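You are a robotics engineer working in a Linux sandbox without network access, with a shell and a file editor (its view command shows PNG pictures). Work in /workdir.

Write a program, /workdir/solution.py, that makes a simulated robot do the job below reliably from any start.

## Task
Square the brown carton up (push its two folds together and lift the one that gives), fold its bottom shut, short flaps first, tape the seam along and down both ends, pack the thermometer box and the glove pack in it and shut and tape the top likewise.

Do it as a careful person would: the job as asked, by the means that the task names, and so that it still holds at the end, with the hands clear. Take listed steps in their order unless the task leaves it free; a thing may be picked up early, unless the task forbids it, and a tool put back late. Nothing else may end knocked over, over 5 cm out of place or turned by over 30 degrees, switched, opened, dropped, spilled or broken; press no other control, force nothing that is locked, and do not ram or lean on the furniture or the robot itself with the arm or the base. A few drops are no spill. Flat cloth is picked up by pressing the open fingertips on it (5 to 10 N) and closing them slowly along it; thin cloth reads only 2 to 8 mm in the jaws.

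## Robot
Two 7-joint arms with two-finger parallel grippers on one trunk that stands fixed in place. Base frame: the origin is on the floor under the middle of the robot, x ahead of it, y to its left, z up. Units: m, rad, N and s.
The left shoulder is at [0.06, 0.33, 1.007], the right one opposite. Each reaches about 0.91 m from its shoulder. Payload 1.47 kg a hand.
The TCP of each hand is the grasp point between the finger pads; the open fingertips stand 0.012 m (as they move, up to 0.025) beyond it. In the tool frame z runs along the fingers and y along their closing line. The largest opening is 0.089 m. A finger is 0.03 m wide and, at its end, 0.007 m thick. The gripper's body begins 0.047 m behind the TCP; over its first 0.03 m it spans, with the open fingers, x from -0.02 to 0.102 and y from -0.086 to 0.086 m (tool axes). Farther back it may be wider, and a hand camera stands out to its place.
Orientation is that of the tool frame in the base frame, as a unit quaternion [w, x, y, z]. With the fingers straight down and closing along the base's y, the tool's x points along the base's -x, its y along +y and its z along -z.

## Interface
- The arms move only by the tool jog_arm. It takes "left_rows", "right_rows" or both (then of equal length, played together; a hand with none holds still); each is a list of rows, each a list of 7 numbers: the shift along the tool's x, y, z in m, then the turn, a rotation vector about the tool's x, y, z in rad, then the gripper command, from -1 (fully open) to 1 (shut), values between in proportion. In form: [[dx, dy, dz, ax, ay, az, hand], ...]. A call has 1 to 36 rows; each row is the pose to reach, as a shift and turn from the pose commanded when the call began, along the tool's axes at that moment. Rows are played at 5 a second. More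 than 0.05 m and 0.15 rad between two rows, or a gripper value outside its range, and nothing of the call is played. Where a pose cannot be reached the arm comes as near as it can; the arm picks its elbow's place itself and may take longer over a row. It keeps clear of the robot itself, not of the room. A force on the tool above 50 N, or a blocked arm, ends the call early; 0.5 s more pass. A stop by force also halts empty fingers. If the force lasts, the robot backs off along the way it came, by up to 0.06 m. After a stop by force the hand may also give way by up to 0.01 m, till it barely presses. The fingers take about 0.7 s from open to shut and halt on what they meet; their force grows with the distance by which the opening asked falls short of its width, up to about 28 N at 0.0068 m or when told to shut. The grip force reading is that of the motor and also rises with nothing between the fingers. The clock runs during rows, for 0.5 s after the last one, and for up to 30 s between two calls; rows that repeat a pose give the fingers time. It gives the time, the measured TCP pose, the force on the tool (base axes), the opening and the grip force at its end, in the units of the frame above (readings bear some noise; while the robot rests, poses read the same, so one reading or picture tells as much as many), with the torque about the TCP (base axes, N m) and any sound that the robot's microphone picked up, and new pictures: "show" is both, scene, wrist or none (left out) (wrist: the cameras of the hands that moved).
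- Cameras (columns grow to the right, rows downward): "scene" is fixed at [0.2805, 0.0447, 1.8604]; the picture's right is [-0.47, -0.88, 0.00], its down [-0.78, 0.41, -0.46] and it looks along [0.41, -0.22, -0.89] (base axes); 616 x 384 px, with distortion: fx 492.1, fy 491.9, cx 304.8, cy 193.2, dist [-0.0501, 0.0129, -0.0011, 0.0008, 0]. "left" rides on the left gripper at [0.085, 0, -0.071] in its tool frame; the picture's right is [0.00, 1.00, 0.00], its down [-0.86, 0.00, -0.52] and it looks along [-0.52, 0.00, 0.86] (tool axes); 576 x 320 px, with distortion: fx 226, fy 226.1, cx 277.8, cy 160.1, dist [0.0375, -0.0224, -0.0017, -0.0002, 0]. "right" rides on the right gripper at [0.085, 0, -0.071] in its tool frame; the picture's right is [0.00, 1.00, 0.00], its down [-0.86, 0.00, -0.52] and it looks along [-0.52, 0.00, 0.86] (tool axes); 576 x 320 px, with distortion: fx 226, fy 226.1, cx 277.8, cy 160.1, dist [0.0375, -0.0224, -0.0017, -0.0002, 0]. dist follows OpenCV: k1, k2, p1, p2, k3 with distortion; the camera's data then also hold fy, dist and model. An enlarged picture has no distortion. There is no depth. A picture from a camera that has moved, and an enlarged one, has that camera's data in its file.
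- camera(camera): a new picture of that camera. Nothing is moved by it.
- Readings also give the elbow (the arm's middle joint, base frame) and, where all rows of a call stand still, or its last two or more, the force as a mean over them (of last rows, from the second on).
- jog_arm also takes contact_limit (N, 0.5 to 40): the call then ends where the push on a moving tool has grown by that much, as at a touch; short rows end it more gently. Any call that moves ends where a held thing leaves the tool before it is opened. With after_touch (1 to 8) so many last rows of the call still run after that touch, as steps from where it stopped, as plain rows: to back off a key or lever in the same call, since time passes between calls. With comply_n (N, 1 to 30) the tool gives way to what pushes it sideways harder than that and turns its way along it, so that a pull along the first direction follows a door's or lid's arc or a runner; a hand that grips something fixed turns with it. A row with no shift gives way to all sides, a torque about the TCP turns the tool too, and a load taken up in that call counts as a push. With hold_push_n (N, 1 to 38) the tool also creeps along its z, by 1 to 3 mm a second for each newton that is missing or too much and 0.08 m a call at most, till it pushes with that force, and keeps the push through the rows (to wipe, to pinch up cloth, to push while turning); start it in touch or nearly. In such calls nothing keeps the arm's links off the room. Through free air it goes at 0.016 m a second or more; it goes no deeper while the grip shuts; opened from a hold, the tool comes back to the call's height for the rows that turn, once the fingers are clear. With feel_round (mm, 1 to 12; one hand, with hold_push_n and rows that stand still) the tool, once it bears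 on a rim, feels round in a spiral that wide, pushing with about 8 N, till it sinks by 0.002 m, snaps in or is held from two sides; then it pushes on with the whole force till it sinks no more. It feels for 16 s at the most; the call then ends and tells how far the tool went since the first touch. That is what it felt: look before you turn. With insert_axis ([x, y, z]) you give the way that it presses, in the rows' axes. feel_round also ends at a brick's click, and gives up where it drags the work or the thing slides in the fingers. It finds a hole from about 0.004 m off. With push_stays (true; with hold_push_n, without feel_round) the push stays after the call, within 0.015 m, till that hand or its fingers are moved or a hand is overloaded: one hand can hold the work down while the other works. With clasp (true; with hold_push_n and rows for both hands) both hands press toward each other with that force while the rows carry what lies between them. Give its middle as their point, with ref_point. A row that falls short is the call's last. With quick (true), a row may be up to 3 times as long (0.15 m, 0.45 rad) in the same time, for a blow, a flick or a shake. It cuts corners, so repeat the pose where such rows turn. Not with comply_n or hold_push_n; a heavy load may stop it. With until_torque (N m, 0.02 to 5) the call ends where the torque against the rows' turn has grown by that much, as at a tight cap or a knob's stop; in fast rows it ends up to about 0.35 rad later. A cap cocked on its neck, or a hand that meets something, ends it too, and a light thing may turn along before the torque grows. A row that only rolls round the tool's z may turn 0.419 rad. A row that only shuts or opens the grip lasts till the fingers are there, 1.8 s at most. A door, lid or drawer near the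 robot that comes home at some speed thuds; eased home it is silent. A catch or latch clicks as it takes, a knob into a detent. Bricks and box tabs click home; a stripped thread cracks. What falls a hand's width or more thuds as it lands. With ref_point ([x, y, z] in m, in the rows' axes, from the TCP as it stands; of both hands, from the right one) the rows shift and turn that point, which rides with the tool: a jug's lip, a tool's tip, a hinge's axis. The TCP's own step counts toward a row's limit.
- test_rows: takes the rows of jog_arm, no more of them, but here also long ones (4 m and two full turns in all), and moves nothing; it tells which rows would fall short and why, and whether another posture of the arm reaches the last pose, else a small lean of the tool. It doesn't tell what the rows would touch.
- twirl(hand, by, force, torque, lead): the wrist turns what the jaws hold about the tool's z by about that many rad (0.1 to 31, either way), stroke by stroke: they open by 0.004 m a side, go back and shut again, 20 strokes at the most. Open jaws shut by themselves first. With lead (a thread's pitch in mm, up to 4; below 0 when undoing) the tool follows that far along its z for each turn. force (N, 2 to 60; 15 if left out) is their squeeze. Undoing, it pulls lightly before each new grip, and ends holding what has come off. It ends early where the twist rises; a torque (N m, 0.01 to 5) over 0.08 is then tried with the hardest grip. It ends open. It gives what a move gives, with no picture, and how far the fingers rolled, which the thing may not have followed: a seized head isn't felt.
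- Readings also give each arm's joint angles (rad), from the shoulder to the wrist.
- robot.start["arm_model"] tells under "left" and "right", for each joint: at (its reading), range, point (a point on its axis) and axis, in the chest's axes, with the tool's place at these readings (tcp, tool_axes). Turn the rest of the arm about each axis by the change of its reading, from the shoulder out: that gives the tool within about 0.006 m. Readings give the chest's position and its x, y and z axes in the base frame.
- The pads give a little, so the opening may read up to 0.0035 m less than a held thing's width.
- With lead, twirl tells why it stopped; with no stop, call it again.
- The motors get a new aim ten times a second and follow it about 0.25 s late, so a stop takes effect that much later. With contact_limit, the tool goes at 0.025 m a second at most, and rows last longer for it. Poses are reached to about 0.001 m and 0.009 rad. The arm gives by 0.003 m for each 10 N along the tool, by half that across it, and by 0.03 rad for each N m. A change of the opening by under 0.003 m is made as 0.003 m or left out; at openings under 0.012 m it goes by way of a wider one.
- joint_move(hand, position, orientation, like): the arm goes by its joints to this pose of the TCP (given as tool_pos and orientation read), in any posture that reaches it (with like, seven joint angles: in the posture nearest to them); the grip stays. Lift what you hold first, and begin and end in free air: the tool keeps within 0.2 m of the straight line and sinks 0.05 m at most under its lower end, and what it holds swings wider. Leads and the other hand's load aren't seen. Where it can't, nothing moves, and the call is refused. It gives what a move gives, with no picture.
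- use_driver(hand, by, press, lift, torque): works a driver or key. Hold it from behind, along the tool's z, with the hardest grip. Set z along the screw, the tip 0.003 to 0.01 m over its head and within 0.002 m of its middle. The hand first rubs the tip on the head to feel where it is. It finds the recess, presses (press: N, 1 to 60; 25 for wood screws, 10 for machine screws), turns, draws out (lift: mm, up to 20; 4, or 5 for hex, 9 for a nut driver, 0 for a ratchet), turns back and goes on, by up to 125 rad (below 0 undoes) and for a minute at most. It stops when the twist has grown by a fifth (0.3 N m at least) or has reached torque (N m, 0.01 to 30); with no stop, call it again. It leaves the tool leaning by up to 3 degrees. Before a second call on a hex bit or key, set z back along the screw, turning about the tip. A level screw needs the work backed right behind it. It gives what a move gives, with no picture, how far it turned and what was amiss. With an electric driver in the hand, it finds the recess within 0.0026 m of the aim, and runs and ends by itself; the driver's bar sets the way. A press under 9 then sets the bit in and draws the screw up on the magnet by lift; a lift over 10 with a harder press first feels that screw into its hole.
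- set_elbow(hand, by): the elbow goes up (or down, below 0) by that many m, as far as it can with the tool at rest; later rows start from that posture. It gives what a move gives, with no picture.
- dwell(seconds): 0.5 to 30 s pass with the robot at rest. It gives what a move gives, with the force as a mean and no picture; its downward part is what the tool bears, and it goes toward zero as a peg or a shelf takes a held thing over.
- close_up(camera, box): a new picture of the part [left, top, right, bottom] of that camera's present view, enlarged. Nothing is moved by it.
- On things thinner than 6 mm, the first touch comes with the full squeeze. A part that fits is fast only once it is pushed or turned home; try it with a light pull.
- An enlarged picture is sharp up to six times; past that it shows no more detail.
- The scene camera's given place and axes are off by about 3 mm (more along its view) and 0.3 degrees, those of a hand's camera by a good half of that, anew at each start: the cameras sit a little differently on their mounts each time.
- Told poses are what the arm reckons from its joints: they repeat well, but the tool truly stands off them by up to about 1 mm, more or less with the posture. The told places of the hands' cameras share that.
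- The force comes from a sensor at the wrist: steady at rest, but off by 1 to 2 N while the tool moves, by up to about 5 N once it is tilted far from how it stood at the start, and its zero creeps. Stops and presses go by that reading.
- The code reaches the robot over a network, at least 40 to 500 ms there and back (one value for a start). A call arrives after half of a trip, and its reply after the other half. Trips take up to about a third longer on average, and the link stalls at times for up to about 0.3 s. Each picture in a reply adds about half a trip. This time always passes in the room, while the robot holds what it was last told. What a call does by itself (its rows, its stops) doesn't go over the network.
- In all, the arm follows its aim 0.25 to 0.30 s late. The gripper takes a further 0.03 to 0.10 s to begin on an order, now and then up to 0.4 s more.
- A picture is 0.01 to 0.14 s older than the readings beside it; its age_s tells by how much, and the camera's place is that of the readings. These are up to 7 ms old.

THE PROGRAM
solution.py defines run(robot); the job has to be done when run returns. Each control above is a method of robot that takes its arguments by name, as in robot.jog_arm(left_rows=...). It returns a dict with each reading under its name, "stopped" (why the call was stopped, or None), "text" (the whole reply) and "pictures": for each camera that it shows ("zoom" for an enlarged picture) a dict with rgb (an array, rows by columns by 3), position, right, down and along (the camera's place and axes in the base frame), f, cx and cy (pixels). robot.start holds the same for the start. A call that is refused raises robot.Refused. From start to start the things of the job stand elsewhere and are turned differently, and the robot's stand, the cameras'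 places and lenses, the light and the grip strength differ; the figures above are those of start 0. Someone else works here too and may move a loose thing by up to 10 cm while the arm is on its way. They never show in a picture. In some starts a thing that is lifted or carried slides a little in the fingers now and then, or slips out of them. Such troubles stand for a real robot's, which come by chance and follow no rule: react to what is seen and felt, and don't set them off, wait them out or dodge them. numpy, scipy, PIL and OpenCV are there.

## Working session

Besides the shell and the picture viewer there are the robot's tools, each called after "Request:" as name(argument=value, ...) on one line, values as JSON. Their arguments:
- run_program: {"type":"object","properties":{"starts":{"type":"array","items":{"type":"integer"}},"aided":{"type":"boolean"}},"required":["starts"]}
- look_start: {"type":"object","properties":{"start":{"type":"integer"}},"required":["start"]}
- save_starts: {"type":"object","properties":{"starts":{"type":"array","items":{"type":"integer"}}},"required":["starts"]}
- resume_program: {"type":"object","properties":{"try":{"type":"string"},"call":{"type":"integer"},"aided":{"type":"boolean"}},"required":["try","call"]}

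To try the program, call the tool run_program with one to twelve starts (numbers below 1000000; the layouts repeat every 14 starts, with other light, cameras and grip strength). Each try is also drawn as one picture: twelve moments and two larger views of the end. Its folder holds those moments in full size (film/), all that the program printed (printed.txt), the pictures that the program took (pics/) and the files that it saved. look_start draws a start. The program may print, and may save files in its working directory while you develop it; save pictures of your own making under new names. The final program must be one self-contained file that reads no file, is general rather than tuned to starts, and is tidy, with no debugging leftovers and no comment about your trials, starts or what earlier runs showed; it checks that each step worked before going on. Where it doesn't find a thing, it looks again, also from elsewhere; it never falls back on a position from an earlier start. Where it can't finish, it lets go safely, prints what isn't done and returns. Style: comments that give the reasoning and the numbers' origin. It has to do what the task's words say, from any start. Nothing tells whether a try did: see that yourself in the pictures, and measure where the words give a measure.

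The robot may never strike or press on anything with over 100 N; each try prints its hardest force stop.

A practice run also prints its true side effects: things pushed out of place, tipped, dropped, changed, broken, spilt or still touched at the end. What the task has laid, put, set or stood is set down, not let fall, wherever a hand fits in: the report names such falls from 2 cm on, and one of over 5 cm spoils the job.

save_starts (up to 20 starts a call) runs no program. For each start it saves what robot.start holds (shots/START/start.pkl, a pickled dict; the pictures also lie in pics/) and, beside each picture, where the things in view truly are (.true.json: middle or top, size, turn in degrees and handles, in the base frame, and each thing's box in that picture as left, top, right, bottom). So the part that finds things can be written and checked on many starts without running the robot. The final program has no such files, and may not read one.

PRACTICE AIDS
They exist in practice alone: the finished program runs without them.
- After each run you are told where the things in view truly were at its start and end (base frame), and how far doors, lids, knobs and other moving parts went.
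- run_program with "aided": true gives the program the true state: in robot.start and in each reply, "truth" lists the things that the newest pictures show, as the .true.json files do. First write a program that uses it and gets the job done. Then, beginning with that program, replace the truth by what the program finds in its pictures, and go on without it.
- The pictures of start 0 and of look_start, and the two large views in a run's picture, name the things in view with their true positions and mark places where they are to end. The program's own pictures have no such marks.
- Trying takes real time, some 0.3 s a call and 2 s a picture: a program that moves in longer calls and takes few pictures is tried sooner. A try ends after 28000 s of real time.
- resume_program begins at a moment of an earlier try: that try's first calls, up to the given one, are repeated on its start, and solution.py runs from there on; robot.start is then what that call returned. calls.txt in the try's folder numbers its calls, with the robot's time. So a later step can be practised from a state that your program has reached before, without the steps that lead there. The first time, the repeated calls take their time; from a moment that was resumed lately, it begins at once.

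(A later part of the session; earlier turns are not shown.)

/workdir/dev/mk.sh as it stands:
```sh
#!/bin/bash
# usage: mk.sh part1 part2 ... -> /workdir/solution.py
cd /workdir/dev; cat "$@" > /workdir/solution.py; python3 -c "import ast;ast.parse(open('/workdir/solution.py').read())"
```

```bash
cd /workdir; ls; ls src dev runs | head -150; wc -l src/*.py; cat src/final.sh src/mk.sh
```

```text
dev
pics
runs
shots
solution.py
src
start0
tmp
dev:
base.py
c1.py
e1.py
e10.py
e11.py
e12.py
e13.py
e14.py
e15.py
e16.py
e17.py
e18.py
e19.py
e2.py
e20.py
e21.py
e22.py
e23.py
e24.py
e3.py
e4.py
e5.py
e6.py
e7.py
e8.py
e9.py
geo.py
gun.py
inst.py
kin.py
lg.sh
mk.sh
mock.py
mont.py
off.py
pr.sh
res.py
rp.py
s6.py
tail.py
tr.py
v.py
v2.py
v3.py
v4.py
v5.py
v6.py
v7.py

runs:
002_start0
003_start8
004_start8
005_start8
006_start8
007_start0
008_start6
009_start10
010_start6
011_start6
012_start6
013_start6
014_start8
015_start8
016_start8
017_start6
018_start6
019_start6
020_start6
021_start6
022_start6
023_start6
024_start6
025_start6
026_start6
027_start6
028_start6
029_start6
030_start6
031_start6
032_start6
033_start6
034_start6
035_start6
036_start6
037_start6
038_start6
039_start6
040_start6
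041_start6
042_start6
043_start6
044_start6
045_start6
046_start6
047_start6
048_start13
048_start4
049_start4
050_start4
051_start4
052_start4
053_start1
053_start11
053_start3
053_start5
054_start100
054_start104
054_start105
054_start106
054_start107
054_start108
054_start109
054_start110
054_start98
054_start99
055_start99
056_start99
057_start111
057_start112
057_start113
057_start114
057_start115
057_start116
057_start117
057_start118
057_start119
057_start120
057_start121
057_start122

src:
a_core.py
b_things.py
c_eyes.py
d_job.py
final.sh
mk.sh
old
  435 src/a_core.py
  105 src/b_things.py
  262 src/c_eyes.py
  584 src/d_job.py
 1386 total
#!/bin/bash
cd /workdir/src; cat a_core.py b_things.py c_eyes.py d_job.py > /workdir/solution.py; cd /workdir/tmp; python3 -c "exec(open('/workdir/solution.py').read())"; awk 'length>120{print FILENAME": "FNR": "length}' /workdir/solution.py
#!/bin/bash
cd /workdir/src; cat a_core.py b_things.py c_eyes.py d_job.py ../dev/inst.py "$@" ../dev/s6.py ../dev/tail.py > /workdir/solution.py; cd /workdir/tmp; python3 -c "exec(open('/workdir/solution.py').read())"
```

```bash
cd /workdir; cat src/a_core.py src/b_things.py
```

```text
"""Squares a flat carton up, shuts and tapes its bottom, packs two things in it, and shuts and tapes its top.

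The job is a list of steps. Each step first looks at the carton and tells whether its aim is reached; if not, it does
the next thing toward it and is called again. So a thing that was moved, a grip that slipped and a flap that sprang
back are all met in the same way: the hands let go, look, and go on from what is there.

Lengths are in m and forces in N. Angles are in degrees, except those of the joints and of Pose.apart.
"""
import itertools
import math
import re
from typing import NamedTuple

import cv2
import numpy as np
from scipy.ndimage import binary_fill_holes
from scipy.spatial.transform import Rotation

X, Y, Z = np.eye(3)
TABLE = 0.72  # height of the table top
OPEN, SHUT = 0.0887, 0.0  # openings of the jaws
CAMERA = np.array([0.085, 0, -0.071])  # a hand's camera, in the tool frame


class Trouble(Exception):
    """Something did not work."""


class NoWay(Trouble):
    """A hand cannot get to a place."""


# ------------------------------------------------------------------------------------------------------------
# Geometry
# ------------------------------------------------------------------------------------------------------------

def sin(degrees):
    return math.sin(math.radians(degrees))


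def cos(degrees):
    return math.cos(math.radians(degrees))


def unit(v):
    return np.asarray(v, float) / np.linalg.norm(v)


def turn(axis, degrees):
    return Rotation.from_rotvec(unit(axis) * np.radians(degrees)).as_matrix()


def rotvec(R):
    return cv2.Rodrigues(R)[0].ravel()


def heading(degrees):
    return np.array([cos(degrees), sin(degrees), 0.0])


def frame(z, x):
    """Axes with the given z, and with their x as near to the given x as can be."""
    z = unit(z)
    x = unit(x - z * (z @ x))
    return np.column_stack([x, np.cross(z, x), z])


def leaning(toward, degrees, camera):
    """Tool axes with the fingers down, the wrist leaning toward one side and the camera (tool x) toward another."""
    return frame(-Z * cos(degrees) - unit(toward) * sin(degrees), camera)


def corners(xs, ys, zs):
    return np.array([(x, y, z) for x in xs for y in ys for z in zs], float)


class Pose(NamedTuple):
    """A place p with axes, which are the columns of R. Adding a vector shifts it."""
    p: np.ndarray
    R: np.ndarray

    def __add__(self, shift):
        return Pose(self.p + shift, self.R)

    def __sub__(self, shift):
        return Pose(self.p - shift, self.R)

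    def back(self, distance):
        """Drawn back along its z, which for a tool runs along the fingers."""
        return self - distance * self.R[:, 2]

    def about(self, centre, axis, degrees):
        Q = turn(axis, degrees)
        return Pose(centre + Q @ (self.p - centre), Q @ self.R)

    def toward(self, other, share):
        return Pose(self.p + share * (other.p - self.p),
                    self.R @ cv2.Rodrigues(share * rotvec(self.R.T @ other.R))[0])

    def apart(self, other):
        """The distance and the angle (rad) to another pose."""
        return np.linalg.norm(other.p - self.p), np.linalg.norm(rotvec(self.R.T @ other.R))

    def carry(self, points):
        """Points that are given in this pose's frame."""
        return self.p + np.asarray(points) @ self.R.T

    def holding(self, inner):
        """A pose that is given in this pose's frame."""
        return Pose(self.carry(inner.p), self.R @ inner.R)


def put(point, R, on):
    """The tool pose with axes R that brings the tool's own point to the place on."""
    return Pose(on - R @ np.asarray(point, float), R)


# ------------------------------------------------------------------------------------------------------------
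# The robot
# ------------------------------------------------------------------------------------------------------------

EDGE = 0.016  # from a finger's middle to its edge, along the tool's x; a leaning finger touches with that edge


def tip(opening):
    """How far the fingertips stand beyond the TCP. The fingers swing on links, so they reach farther when shut."""
    return float(np.interp(opening, [0, 0.03, 0.045, 0.06, 0.075, OPEN], [0.0245, 0.0245, 0.023, 0.0208, 0.017, 0.012]))


def hand_parts(opening):
    """Convex parts in the tool frame that hold the hand: its body, camera, plug and wrist, and both fingers."""
    half, end = opening / 2, tip(opening)
    knuckle = 0.064 + 0.25 * opening  # 0.086 when open
    finger = ((half, end), (half + 0.007, end), (half + 0.034, end - 0.06), (knuckle, -0.065), (0, -0.075), (half, -0.03))
    return [corners((-0.037, 0.037), (-0.05, 0.05), (-0.075, -0.155)),
            corners((0.08, 0.115), (-0.02, 0.02), (-0.07, -0.10)),
            corners((-0.057, -0.03), (-0.017, 0.017), (-0.083, -0.118)),
            corners((-0.04, 0.04), (-0.04, 0.04), (-0.155, -0.29)),
            *(np.array([(x, side * y, z) for x in (-EDGE, EDGE) for y, z in finger]) for side in (-1, 1))]


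class Chain:
    """An arm's kinematics. They serve to begin each stroke in a posture in which no joint will run into its limit."""

    NATURAL = np.array([0, 0.3, 0, 1.3, 0, 1.0, 0])  # elbow and wrist bent, the rolls in the middle of their ranges

    def __init__(self, start, side):
        model = start['arm_model'][side]
        self.chest = Pose(np.array(start['chest position']), np.array(start['chest axes']).T)
        self.at, self.points = np.array(model['at']), np.array(model['point'])
        self.low, self.high = np.array(model['range']).T
        self.axes = np.array([unit(a) for a in model['axis']])
        self.tool = Pose(np.array(model['tcp']), Rotation.from_matrix(np.array(model['tool_axes']).T).as_matrix())

    def forward(self, q):
        """The tool's pose at the joint angles q, and each joint's point and axis."""
        shift, R = self.chest
        points, axes = np.empty((7, 3)), np.empty((7, 3))
        for i, angle in enumerate(q - self.at):
            points[i], axes[i] = R @ self.points[i] + shift, R @ self.axes[i]
            R = R @ cv2.Rodrigues(self.axes[i] * angle)[0]
            shift = points[i] - R @ self.points[i]
        return Pose(R @ self.tool.p + shift, R @ self.tool.R), points, axes

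    def solve(self, pose, q, rounds=60):
        """Joint angles near q that give the pose and keep 0.1 rad off their limits, or None (damped least squares)."""
        low, high = self.low + 0.1, self.high - 0.1
        q = np.clip(q, low, high)
        for _ in range(rounds):
            now, points, axes = self.forward(q)
            miss = np.r_[pose.p - now.p, 0.25 * rotvec(pose.R @ now.R.T)]  # a turn counts at the hand's length
            if miss @ miss < 1e-8:
                return q
            J = np.vstack([np.cross(axes, now.p - points).T, 0.25 * axes.T])
            for _ in range(2):
                step = J.T @ np.linalg.solve(J @ J.T + 1e-4 * np.eye(6), miss)
                stuck = ((q <= low) & (step < 0)) | ((q >= high) & (step > 0))
                if not stuck.any():
                    break
                J[:, stuck] = 0
            q = np.clip(q + step * min(1, 0.4 / (np.abs(step).max() + 1e-9)), low, high)
        return None

    def follow(self, q, poses):
        """The joint angles at each pose if the tool goes straight through them from q without a jump, else None."""
        postures, last = [], self.forward(q)[0]
        for pose in poses:
            distance, angle = last.apart(pose)
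            count = int(max(distance / 0.05, angle / 0.2)) + 1
            for k in range(1, count + 1):
                new = self.solve(last.toward(pose, k / count), q, 25)
                if new is None or np.abs(new - q).max() > 0.8:
                    return None
                q = new
            postures.append(q)
            last = pose
        return np.array(postures)

    def posture(self, poses):
        """The most natural joint angles at the first pose from which the other poses can be followed."""
        seeds = self.NATURAL + np.random.default_rng(0).normal(size=(20, 7)) * [0.5, 0.3, 0.5, 0.4, 1.2, 0.6, 1.5]
        best, lowest = None, np.inf
        for seed in seeds:
            q = self.solve(poses[0], seed)
            path = None if q is None else self.follow(q, poses)
            if path is not None:
                cost = np.mean(((path - self.NATURAL) * [1, 1, 1, 0.5, 0.5, 0.5, 0.4]) ** 2)
                if cost < lowest:
                    best, lowest = q, cost
        if best is None:
            raise NoWay('a place is out of reach')
        return best


class Hand:
    """One arm. aim is the pose last commanded; the tool stands off it by as much as the arm gives to a push."""

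    def __init__(self, rig, side):
        self.rig, self.side = rig, side
        self.chain = Chain(rig.robot.start, side)
        self.aim, self.opening = self.pose, self.width
        self.zero = np.zeros(3)
        self.holds, self.held_width = None, 0.0  # the name and width of what is between the fingers
        self.way_back = []  # poses by which a thing that is carried gets back to the table
        # High, beside the trunk and short of the table: out of the other arm's way and of the cameras' views.
        self.home = Pose(np.array([0.36, 0.42 if side == 'left' else -0.42, 1.08]), frame(-Z, -X))

    def read(self, name):
        return np.array(self.rig.readings[f'{self.side}_{name}'])

    @property
    def pose(self):
        w, x, y, z = self.read('orientation')
        return Pose(self.read('tool_pos'), Rotation.from_quat([x, y, z, w]).as_matrix())

    @property
    def width(self):
        return float(self.read('grip_width'))

    @property
    def joints(self):
        return self.read('joint angles')

    @property
    def force(self):
        return self.read('wrist_force') - self.zero

    def tare(self):
        """The force sensor's zero creeps and changes with the tilt, so it is taken anew before each touch."""
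        self.zero = self.read('wrist_force')

    def arm_parts(self):
        """Convex parts that hold the whole arm, whose links are up to 0.12 thick."""
        joints, thick = self.chain.forward(self.joints)[1], corners(*[(-0.06, 0.06)] * 3)
        return ([np.vstack([a + thick, b + thick]) for a, b in zip(joints, joints[1:])] +
                [self.pose.carry(part) for part in hand_parts(self.width)])

    def points(self, pose):
        """The corners of the hand if it stood at the pose."""
        return pose.carry(np.vstack(hand_parts(self.opening)))

    def move(self, *poses, **options):
        return self.rig.move({self: poses}, **options)

    def jaws(self, opening):
        self.opening, self.holds = opening, None
        self.move(self.aim, rest=3)  # four rows last 0.8 s; the fingers take 0.7 s

    def grip(self, name, width, tolerance):
        """Shuts the jaws; tells whether they have halted on something of that width."""
        self.jaws(SHUT)
        if abs(self.width - width) < tolerance:
            self.holds, self.held_width = name, self.width
        return self.holds is not None

    def touch(self, goal, force=3.0):
        """Goes slowly toward the goal; tells whether it has met something on the way."""
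        return self.move(goal, step=0.003, contact_limit=force)

    def press(self, way, force, stiffness=1500.0):
        """Advances till the tool pushes along way with that force; stiffness (N/m) is that of arm and work together."""
        start = self.aim
        for _ in range(9):
            missing = force + self.force @ way
            if abs(missing) < 0.12 * force:
                return
            goal = self.aim + way * np.clip(missing / stiffness, -0.008, 0.008)
            if (goal.p - start.p) @ way > 0.03:
                raise Trouble(f'the {self.side} hand finds nothing firm to press on')
            self.move(goal, step=0.003, rest=2)

    def rise(self):
        """Goes straight up till the hand is clear of the things on the table, and sets the jaws."""
        height = next((up for up in np.arange(0, 0.2, 0.01) if self.rig.free(self.points(self.aim + up * Z))), 0.2)
        if height or abs(self.width - self.opening) > 0.005:
            self.move(self.aim + height * Z, rest=2)

    def go(self, *poses):
        """Travels by the joints to the first pose, in a posture from which the others can be followed."""
        goal = self.chain.posture(poses)
        self.rise()
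        for vias in self.detours(goal):
            stops = [self.joints, *vias, goal]
            way = [a + share * (b - a) for a, b in zip(stops, stops[1:]) for share in np.linspace(0.08, 0.92, 12)]
            if all(self.rig.free(self.points(self.chain.forward(q)[0])) for q in way):
                try:
                    for q in vias:
                        self.joint_move(self.chain.forward(q)[0], q)
                    return self.joint_move(poses[0], goal)
                except self.rig.robot.Refused:  # the robot sees that this way meets itself
                    continue
        raise NoWay(f'the {self.side} hand has no free way')

    def detours(self, goal):
        """Lists of postures to pass on the way to the goal: none, then ever higher and nearer ones, then home."""
        yield []
        here, there = self.chain.forward(self.joints)[0], self.chain.forward(goal)[0]
        for shift in (0.08 * Z, 0.16 * Z - 0.05 * X, 0.2 * Z - 0.15 * X):
            vias = []
            for share in (0.33, 0.67):
                q = self.joints + share * (goal - self.joints)
                vias.append(self.chain.solve(Pose(here.toward(there, share).p + shift, self.chain.forward(q)[0].R), q))
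            if all(q is not None for q in vias):
                yield vias
        yield [self.chain.posture([self.home])]

    def joint_move(self, pose, like):
        x, y, z, w = Rotation.from_matrix(pose.R).as_quat().tolist()
        reply = self.rig.take(self.rig.robot.joint_move(hand=self.side, position=pose.p.tolist(),
                                                        orientation=[w, x, y, z], like=like.tolist()))
        self.aim = self.pose if reply['stopped'] else pose
        if reply['stopped']:
            raise Trouble(reply['stopped'])

    def park(self):
        if np.linalg.norm(self.aim.p - self.home.p) > 0.02:
            self.go(self.home)

    def swing(self, *poses):
        """Carries a load straight to the first pose, for a posture from which the others can be followed.

        Through a large turn the tool goes as the joints would take it, since the shortest turn may meet their limits.
        """
        way = []
        if self.aim.apart(poses[0])[1] > 1:
            start, goal = self.joints, self.chain.posture(poses)
            way = [Pose(self.aim.toward(poses[0], share).p, self.chain.forward(start + share * (goal - start))[0].R)
                   for share in np.linspace(0, 1, 13)[1:-1]]
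        self.move(*way, poses[0])


class Rig:
    """Both arms, the newest readings, and the carton as it was last seen or left."""

    def __init__(self, robot):
        self.robot, self.readings = robot, dict(robot.start)
        self.carton = None
        self.hands = self.left, self.right = Hand(self, 'left'), Hand(self, 'right')

    def take(self, reply):
        self.readings.update(reply)
        return reply

    def tare(self):
        for hand in self.hands:
            hand.tare()

    def free(self, points):
        """Whether the points are clear of the carton, of the low things (0.06) and of those at the table's back."""
        x, _, z = points.T
        if np.any((x > 0.44) & (z < TABLE + 0.065)) or np.any((x > 0.9) & (z < TABLE + 0.3)):
            return False
        return self.carton is None or not self.carton.near(points, 0.015)

    def move(self, goals, step=0.04, rest=0, **options):
        """Moves the hands together, straight through their lists of poses; tells whether a contact limit ended it.

        A row lasts 0.2 s and goes step at most; rest more rows stand still, so that the force is read at rest.
        """
        rows = {hand: [] for hand in goals}
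        last = {hand: hand.aim for hand in goals}
        for k in range(max(map(len, goals.values()))):
            ahead = {hand: poses[min(k, len(poses) - 1)] for hand, poses in goals.items()}
            spans = [last[hand].apart(ahead[hand]) for hand in goals]
            count = max(1, *(math.ceil(max(distance / step, angle / min(0.12, 12 * step))) for distance, angle in spans))
            for hand in goals:
                rows[hand] += [last[hand].toward(ahead[hand], i / count) for i in range(1, count + 1)]
            last = ahead
        return self.play({hand: rows[hand] + [last[hand]] * rest for hand in goals}, options)

    def approach(self, goals, force=8):
        """Moves slowly into a place that ought to be free, and backs out if it is not."""
        starts = {hand: [hand.aim] for hand in goals}
        if self.move(goals, step=0.005, rest=2, contact_limit=force):
            self.move(starts, step=0.02)
            raise Trouble('something is in the way')

    def play(self, rows, options):
        """Plays lists of poses of equal length, 36 to a call."""
        while any(rows.values()):
            reply = self.take(self.robot.jog_arm(**options, **{
                f'{hand.side}_rows': [[*(hand.aim.R.T @ (pose.p - hand.aim.p)).tolist(),
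                                       *rotvec(hand.aim.R.T @ pose.R).tolist(),
                                       max(-1.0, 1 - 2 * hand.opening / OPEN)] for pose in poses[:36]]
                for hand, poses in rows.items()}))
            stop, played = reply['stopped'] or '', 36
            short = [key for key in reply if key.startswith(('left hand', 'right hand'))]  # rows that fell short
            # A stop makes both hands aim at where they are, which would end the press of one that is not moving.
            pressing = {hand: [hand.aim] for hand in self.hands
                        if stop and hand not in rows and hand.aim.apart(hand.pose)[0] > 0.002}
            for hand in self.hands:
                if stop or any(key.startswith(hand.side) for key in short):
                    hand.aim = hand.pose
                elif hand in rows:
                    hand.aim = rows[hand][:36][-1]
            if pressing:
                self.move(pressing, rest=1)
            self.check_loads()
            if short:
                raise NoWay(f'{short[0]}: {reply[short[0]]}')
            if 'left the tool' in stop:  # also said of empty fingers that come away from what they pressed on
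                played = int(re.search(r'row (\d+)', stop).group(1)) if 'row ' in stop else 36
            elif stop and 'contact_limit' in options:
                return True
            elif stop:
                raise Trouble(stop)
            rows = {hand: poses[played:] for hand, poses in rows.items()}
        return False

    def check_loads(self):
        """The jaws go on shutting when what they held is gone."""
        for hand in self.hands:
            if hand.holds and hand.width < 0.4 * hand.held_width:
                name, hand.holds = hand.holds, None
                raise Trouble(f'the {name} has slipped out of the {hand.side} hand')


# ------------------------------------------------------------------------------------------------------------
# The things
# ------------------------------------------------------------------------------------------------------------

# The carton's measures: long and short wall from crease to crease, wall height, flap length, card thickness.
LENGTH, WIDTH, WALL, FLAP, CARD = 0.2135, 0.1435, 0.101, 0.07, 0.0035
SLOT = 0.005  # by which a flap ends short of each corner
# Its three attitudes, each named by the height of the face that is shut next: none when it lies on a long wall,
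# flap + wall + card when it stands on its open top flaps, wall + card above and below when it stands on its bottom.
LYING, BOTTOM_UP, UPRIGHT = 0.0, 0.1745, 0.106
UNFOLDED, FOLDED = (0, 0, 0, 0), (90, 90, 90, 90)


def slab(a, b, reach):
    """The corners of a piece of card that has the edge a-b and extends from it by the vector reach."""
    half = unit(np.cross(b - a, reach)) * CARD / 2
    return np.array([point + side for point in (a, b, a + reach, b + reach) for side in (half, -half)])


class Carton(NamedTuple):
    """The carton. s runs along its long walls, n is level and a quarter turn to the left of s.

    Standing, s points toward the robot's left shoulder: the near end is at +s, the far end at -s, the left
    wall at -n and the right wall at +n. Lying, s points to the right and the bottom flaps face the robot.
    """
    centre: np.ndarray  # the point of the table under the middle of the four walls
    yaw: float  # heading of s
    deck: float
    skew: float = 90.0  # angle from the long to the short walls: 2 when flat, 90 when square
    flaps: tuple = UNFOLDED  # inward bends of the upper flaps: left, near, right, far

    @property
    def s(self):
        return heading(self.yaw)

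    @property
    def n(self):
        return heading(self.yaw + 90)

    @property
    def body(self):
        """The middle of the four walls, with axes along the long walls, across them and toward the upper flaps."""
        if self.deck == LYING:
            return Pose(self.centre + (WIDTH * sin(self.skew) + CARD) / 2 * Z, np.column_stack([self.s, Z, -self.n]))
        return Pose(self.centre + (self.deck - CARD - WALL / 2) * Z, turn(Z, self.yaw))

    def at(self, s, n, z):
        """A point given from the middle of the deck."""
        return self.centre + s * self.s + n * self.n + (self.deck + z) * Z

    def parts(self):
        across = WIDTH / 2 * heading(self.skew)
        creases = [a * LENGTH / 2 * X + b * across for a, b in ((-1, -1), (1, -1), (1, 1), (-1, 1))]
        pieces = []
        for k, bend in enumerate(self.flaps):
            a, b = creases[k], creases[(k + 1) % 4]
            inward = unit(np.cross(Z, b - a))
            hinge = (WALL / 2 - CARD * (k % 2)) * Z  # the short flaps hinge one card lower, to lie under the long ones
            inset = SLOT * unit(b - a)
            pieces += [slab(a - WALL / 2 * Z, b - WALL / 2 * Z, WALL * Z),
                       slab(a + inset + hinge, b - inset + hinge, FLAP * (cos(bend) * Z + sin(bend) * inward)),
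                       slab(a + inset - hinge, b - inset - hinge, FLAP * (inward if self.deck == UPRIGHT else -Z))]
        return self.body.carry(pieces)

    def near(self, points, margin):
        """Whether any of the points comes within margin of the box around the carton."""
        axes = turn(Z, self.yaw)
        own, others = self.parts().reshape(-1, 3) @ axes, points @ axes
        return np.any(np.all((others > own.min(axis=0) - margin) & (others < own.max(axis=0) + margin), axis=1))


class Pack(NamedTuple):
    """A box to be packed. Its sides and the right half of its top bear its colour, the left half is white."""
    name: str
    colour: str
    length: float
    width: float
    height: float

    def parts(self, lies, eye):
        """The coloured faces that show from the point eye, if the middle of the pack's underside has the pose lies."""
        xs, ys, zs = (-self.length / 2, self.length / 2), (-self.width / 2, self.width / 2), (0, self.height)
        eye = (eye - lies.p) @ lies.R
        faces = [corners(xs, (ys[0], 0), zs[1:])]
        faces += [corners([x], ys, zs) for x in xs if eye[0] / x > 1]
        faces += [corners(xs, [y], zs) for y in ys if eye[1] / y > 1]
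        return lies.carry(faces)


PACKS = (Pack('thermometer box', 'teal', 0.17, 0.056, 0.04), Pack('glove pack', 'purple', 0.16, 0.054, 0.038))


def disc(x, y, z, radius):
    return np.array([(x + radius * cos(a), y + radius * sin(a), z) for a in range(0, 360, 10)])


# The tape gun lies on its side. Its own frame has the origin in the handle's middle, x toward the nose, y toward
# the side of the tape roll and the blade, and z along the axes of the roll and the roller.
GUN_HEIGHT = 0.029  # of that origin over the table
GUN_HANDLE = corners((-0.054, 0.07), (-0.0097, 0.0097), (-0.015, 0.015))
GUN_HUB = disc(0.1284, 0.0266, 0.0271, 0.0364)  # the upper face of the roll's core; it and the handle are red
GUN_OUTLINE = corners((-0.056, 0.13, 0.247), (-0.045, 0.081), (-0.029, 0.029))
ROLLER, ROLLER_RADIUS = np.array([0.2352, -0.0326, 0.0]), 0.012
```

```bash
cd /workdir; cat src/c_eyes.py
```

```text
# ------------------------------------------------------------------------------------------------------------
# Seeing: a thing is found by fitting the outline of its model to the outline of its colour in a picture
# ------------------------------------------------------------------------------------------------------------

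# Hue and its tolerance in degrees, and least saturation, with the table taken as white. The least saturation is
# about half the thing's own, which puts the outline in the middle of a blurred edge.
COLOURS = {'brown': (30, 16, 0.24), 'red': (0, 13, 0.3), 'teal': (188, 22, 0.17), 'purple': (260, 25, 0.15)}


def outside(shapes, pixels):
    """How far the pixels lie outside the union of some convex shapes (negative inside)."""
    distance = np.full(len(pixels), np.inf)
    for shape in shapes:
        hull = shape[cv2.convexHull(shape.astype(np.float32), returnPoints=False).ravel()]
        normals = (np.roll(hull, -1, axis=0) - hull)[:, ::-1] * [1, -1]
        normals /= np.linalg.norm(normals, axis=1, keepdims=True) + 1e-9
        distance = np.minimum(distance, (pixels @ normals.T - np.sum(hull * normals, axis=1)).max(axis=1))
    return distance


def grown(mask, pixels):
    return cv2.dilate(mask.astype(np.uint8), np.ones((2 * pixels + 1,) * 2, np.uint8)) > 0


def slid(lies, x):
    """A pose on the table, varied by three unknowns."""
    return lies.about(lies.p, Z, 15 * x[2]) + 0.03 * np.array([*x[:2], 0])


class View:
    """A picture, freed of its distortion and its colour cast, and doubled in size so that outlines come out finer."""

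    def __init__(self, picture, arms=()):
        self.eye = np.array(picture['position'])
        self.axes = np.column_stack([picture['right'], picture['down'], picture['along']])
        lens = np.array([[picture['f'], 0, picture['cx']], [0, picture.get('fy', picture['f']), picture['cy']], [0, 0, 1]])
        self.lens = np.diag([2, 2, 1]) @ lens
        rows, columns = picture['rgb'].shape[:2]
        source = cv2.initUndistortRectifyMap(lens, np.array(picture.get('dist', np.zeros(5)), float), None, self.lens,
                                             (2 * columns, 2 * rows), cv2.CV_32FC1)
        rgb = cv2.remap(cv2.GaussianBlur(picture['rgb'].astype(np.float32), (0, 0), 0.6), *source, cv2.INTER_LINEAR)
        paleness = np.where(rgb.max(axis=2) < 250, rgb.min(axis=2), 0)
        white = rgb[paleness >= np.percentile(paleness, 88)].mean(axis=0)
        self.rgb = rgb / (white + 1e-3)
        self.hue, self.saturation, self.value = cv2.split(cv2.cvtColor(self.rgb, cv2.COLOR_RGB2HSV))
        # Nothing is known behind the black fingers, behind the arms and beyond the picture's edge.
        self.hidden = (self.value < 0.13) | self.drawn(arms)
        self.hidden[[0, -1]] = self.hidden[:, [0, -1]] = True

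    def project(self, points):
        seen = (points - self.eye) @ self.axes @ self.lens.T
        return seen[..., :2] / np.maximum(seen[..., 2:], 0.01)

    def on_level(self, pixels, z):
        """The points at height z that show at these pixels."""
        rays = np.column_stack([pixels, np.ones(len(pixels))]) @ np.linalg.inv(self.lens).T @ self.axes.T
        return self.eye + rays * (z - self.eye[2]) / np.minimum(rays[:, 2:], -1e-3)

    def drawn(self, parts):
        """The pixels that some convex parts cover; parts that reach behind the camera are left out."""
        mask = np.zeros(self.value.shape, np.uint8)
        for part in parts:
            if np.all((part - self.eye) @ self.axes[:, 2] > 0.02):
                cv2.fillConvexPoly(mask, cv2.convexHull(self.project(part).round().astype(np.int32)), 1)
        return mask > 0

    def coloured(self, colour):
        hue, tolerance, saturation = COLOURS[colour]
        mask = (np.abs((self.hue - hue + 180) % 360 - 180) < tolerance) & (self.saturation > saturation) & ~self.hidden
        if colour == 'brown':  # green is at most 0.88 of red on card, even in the shade, and at least 0.91 on the floor
            mask &= self.rgb[..., 1] < 0.895 * self.rgb[..., 0]
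        return cv2.morphologyEx(mask.astype(np.uint8), cv2.MORPH_OPEN, np.ones((3, 3), np.uint8)) > 0

    def patch(self, colour, z, reach, around, within):
        """The largest patch of a colour whose middle, taken at height z, lies within a distance of the point around,
        together with the patches in its reach. Gives its pixels, its middle and the heading of its long axis."""
        _, labels, stats, middles = cv2.connectedComponentsWithStats(self.coloured(colour).astype(np.uint8))
        places = self.on_level(middles, z)
        areas = stats[:, cv2.CC_STAT_AREA] * (np.linalg.norm((places - around)[:, :2], axis=1) < within)
        areas[0] = 0
        if areas.max() < 150:
            return None
        mask = ((areas > 0.06 * areas.max()) & (np.linalg.norm(places - places[areas.argmax()], axis=1) < reach))[labels]
        points = self.on_level(np.argwhere(mask)[::5, ::-1], z)
        x, y = np.linalg.eigh(np.cov(points[:, :2].T))[1][:, 1]
        return mask, points.mean(axis=0), np.degrees(np.arctan2(y, x))

    def fit(self, mask, guesses, varied, unknowns, parts):
        """The variation of one of the guesses whose convex parts have the mask's outline, or None.

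        varied(guess, x) varies a guess by some unknowns, scaled so that 1 is a change that may well be.
        """
        # Slots, creases and lettering inside a patch are no outline.
        mask = cv2.morphologyEx(mask.astype(np.uint8), cv2.MORPH_CLOSE, np.ones((7, 7), np.uint8)) > 0
        outline = np.argwhere(mask & grown(~mask, 1) & ~grown(self.hidden, 4))[:, ::-1].astype(float)
        if len(outline) < 80:
            return None
        outline = outline[::len(outline) // 400 + 1]
        unity = np.eye(unknowns + 1)
        best, least = None, np.inf
        for guess in guesses:
            def misses(x):  # one more unknown lets blur thicken or thin the whole patch, by about a pixel
                return outside(map(self.project, parts(varied(guess, x[:-1]))), outline) - x[-1]

            # Gauss-Newton steps that heed ever nearer points only (scale, in pixels), so that stray edges drop out.
            x = np.zeros(unknowns + 1)
            for scale in (60, 40, 30, 20, 14, 10, 7, 5, 4, 3, 3):
                miss, prior = misses(x), 4 * scale ** 2
                slopes = np.column_stack([misses(x + 0.001 * way) - miss for way in unity]) / 0.001
                weighted = slopes.T / (1 + (miss / scale) ** 2) ** 2
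                x -= np.linalg.solve(weighted @ slopes + prior * unity, weighted @ miss + prior * x)
            found = varied(guess, x[:-1])
            drawn = self.drawn(parts(found)) & ~self.hidden
            strays = np.mean(1 - 1 / (1 + (misses(x) / 3) ** 2))
            empty, spilt = np.sum(drawn & ~mask) / (drawn.sum() + 1), np.mean(~grown(drawn, 3)[mask])
            # Lettering and glare leave up to two fifths of a pack's faces empty.
            if strays < 0.6 and empty < 0.45 and spilt < 0.15 and strays + empty + spilt < least:
                best, least = found, strays + empty + spilt
        return best

    def table_edge(self):
        """The x of the table's near edge, where the dark floor gives way to the pale top."""
        xs = np.arange(0.38, 0.66, 0.002)
        u, v = self.project(corners(xs, np.linspace(-0.6, 0.2, 41), [TABLE])).astype(np.float32).reshape(len(xs), -1, 2).T
        seen = cv2.remap(np.where(self.hidden, np.nan, self.value).astype(np.float32), u, v, cv2.INTER_NEAREST,
                         borderValue=np.nan)
        rises = np.nansum(np.clip(seen[:, 4:] - seen[:, :-4], 0, 0.3), axis=0)
        return xs[2 + rises.argmax()] if rises.max() > 2 else None

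    def carton(self, like, *others):
        """The carton, which is expected to be like the first one given, but may have the shape of the others."""
        patch = self.patch('brown', like.body.p[2], 0.16, like.centre, 0.3)
        if patch is None:
            return None
        mask, middle, long_axis = patch
        if like.deck == UPRIGHT:  # what lies in it makes no hole
            mask = binary_fill_holes(mask)

        def varied(box, x):  # a flat carton's flaps and a taped one's corners hardly move
            skew, bend = (1, 0.1) if box.skew < 5 else (15, 3) if box.deck == LYING else (15, 20) if box.deck == BOTTOM_UP else (2, 20)
            return Carton(box.centre + 0.05 * np.array([*x[:2], 0]), box.yaw + 20 * x[2], box.deck,
                          box.skew + skew * x[3], tuple(box.flaps + bend * x[4:]))

        # It is looked for both where it is expected and where the patch is, in case it has been moved.
        guesses = [like, *others]
        guesses += [box._replace(centre=np.array([*middle[:2], TABLE]), yaw=box.yaw + (long_axis - box.yaw + 90) % 180 - 90)
                    for box in guesses]
        return self.fit(mask, guesses, varied, 8, Carton.parts)

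    def tape(self, box, s, z):
        """How much more the red exceeds the green on the carton's middle line, at this place, than beside it.

        That is about 1 on bare card and 2 on the brown tape, and white glare leaves it alone.
        """
        def warmth(ns):
            u, v = self.project(np.array([box.at(s, n, z) for n in ns])).astype(np.float32).T
            red, green, _ = np.median(cv2.remap(self.rgb, u, v, cv2.INTER_LINEAR).reshape(-1, 3), axis=0)
            return red - green

        beside = np.linspace(0.034, 0.054, 5)  # the tape is 0.048 wide
        return warmth(np.linspace(-0.014, 0.014, 9)) / warmth([*beside, *-beside])

    def taped(self, box):
        """Whether tape shows on most of the seam."""
        return np.median([self.tape(box, s, 0) for s in np.linspace(-0.09, 0.09, 7)]) > 1.5

    def packed(self, box, pack):
        """Whether the pack's colour shows in the carton's mouth, on an eighth or more of the 4800 pixels of its top."""
        mouth = [box.at(s * LENGTH / 2, n * WIDTH / 2, 0) for s in (-1, 1) for n in (-1, 1)]
        return np.sum(self.coloured(pack.colour) & self.drawn([np.array(mouth)])) > 600

    def pack(self, pack):
        """The pose of the middle of the pack's underside, with x pointing away from the robot."""
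        patch = self.patch(pack.colour, TABLE + pack.height, 0.14, 0.7 * X, 0.4)
        if patch is None:
            return None
        mask, middle, long_axis = patch

        def lettering(lies):  # the white half bears some, the table on the other side of the coloured half doesn't
            half = self.drawn([lies.carry(corners((-0.07, 0.07), (0.005, 0.022), [pack.height]))]) & ~self.hidden & ~mask
            return np.abs(cv2.Laplacian(cv2.GaussianBlur(self.value, (0, 0), 2), cv2.CV_32F))[half].sum()

        guesses = [Pose(middle + pack.width / 4 * heading(yaw + 90) - pack.height * Z, turn(Z, yaw))
                   for yaw in (long_axis, long_axis + 180)]
        fits = [self.fit(mask, [guess], slid, 3, lambda lies: pack.parts(lies, self.eye)) for guess in guesses]
        lies = max((found for found in fits if found is not None), key=lettering, default=None)
        return None if lies is None else lies if lies.R[0, 0] > 0 else lies.about(lies.p, Z, 180)

    def held_pack(self, pack, middle, along):
        """By how much a pack in the jaws lies farther along than it should, if the middle of its top is at middle.

        Its far end shows this, up to 0.016; beyond that it leaves the picture. Gives None if no pack is seen.
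        """
        points = self.on_level(np.argwhere(self.coloured(pack.colour))[:, ::-1], middle[2]) - middle
        reach = points[np.abs(points @ np.cross(Z, along)) < pack.width / 2] @ along
        return np.percentile(reach, 99.7) - pack.length / 2 if len(reach) > 500 else None

    def gun(self):
        """The pose of the tape gun on the table."""
        patch = self.patch('red', TABLE + 0.05, 0.2, np.array([0.7, -0.5, 0]), 0.4)
        if patch is None:
            return None
        mask, middle, long_axis = patch
        # The red parts' middle lies 0.08 ahead of the handle's, and their long axis 12 degrees left of it.
        guesses = [Pose(np.array([*middle[:2], TABLE + GUN_HEIGHT]) - 0.08 * heading(yaw), turn(Z, yaw - 12))
                   for yaw in (long_axis, long_axis + 180)]
        return self.fit(mask, guesses, slid, 3, lambda lies: [lies.carry(GUN_HANDLE), lies.carry(GUN_HUB)])

    def held_gun(self, tool, grip):
        """The tool's pose in the frame of the gun that it holds, which may have sagged or slid from the pose grip."""
        def varied(pose, x):
            return pose.about(pose.p, Y, 6 * x[3]) + x[:3] * [0.01, 0.002, 0.002]

        def hub(pose):
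            return [tool.carry((GUN_HUB - pose.p) @ pose.R)]

        # The hub fills half the picture's height. The handle is left out: the fingers' shine spoils its outline.
        _, labels = cv2.connectedComponents(self.coloured('red').astype(np.uint8))
        counts = np.bincount(labels[self.drawn(hub(grip))], minlength=2)
        return self.fit(labels == 1 + counts[1:].argmax(), [grip], varied, 4, hub)


def looking(place, side, slant, distance, camera):
    """The tool pose for a view of a place from some side, slanted off the vertical, with the camera toward camera.

    The camera looks 31 degrees off the fingers; 23 put the place in the half of the picture that they leave free.
    """
    back = sin(slant) * unit(side) + cos(slant) * Z
    return put(CAMERA, frame(-back, camera) @ turn(Y, 23), place + distance * back)


class Eyes:
    """The cameras. latest is the view that was taken last."""

    def __init__(self, rig):
        self.rig, self.latest = rig, None

    def view(self, camera):
        picture = self.rig.take(self.rig.robot.camera(camera=camera))['pictures'][camera]
        self.latest = View(picture, [part for hand in self.rig.hands if hand.side != camera for part in hand.arm_parts()])
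        return self.latest

    def seek(self, name, hand, place, find):
        """What find makes of the first view of the place in which it finds anything.

        The hand looks from up to three sides, from 0.45 away, where its camera sees a metre of the table.
        Then the fixed camera, which is coarser, has its turn.
        """
        hand.opening = OPEN
        for side, slant in ((180, 24), (140, 30), (220, 30)):
            try:
                hand.go(looking(place, heading(side), slant, 0.45, heading(side)))
            except NoWay:
                continue
            if (found := find(self.view(hand.side))) is not None:
                return found
        hand.park()
        if (found := find(self.view('scene'))) is None:
            raise Trouble(f'the {name} is not to be seen')
        return found
```

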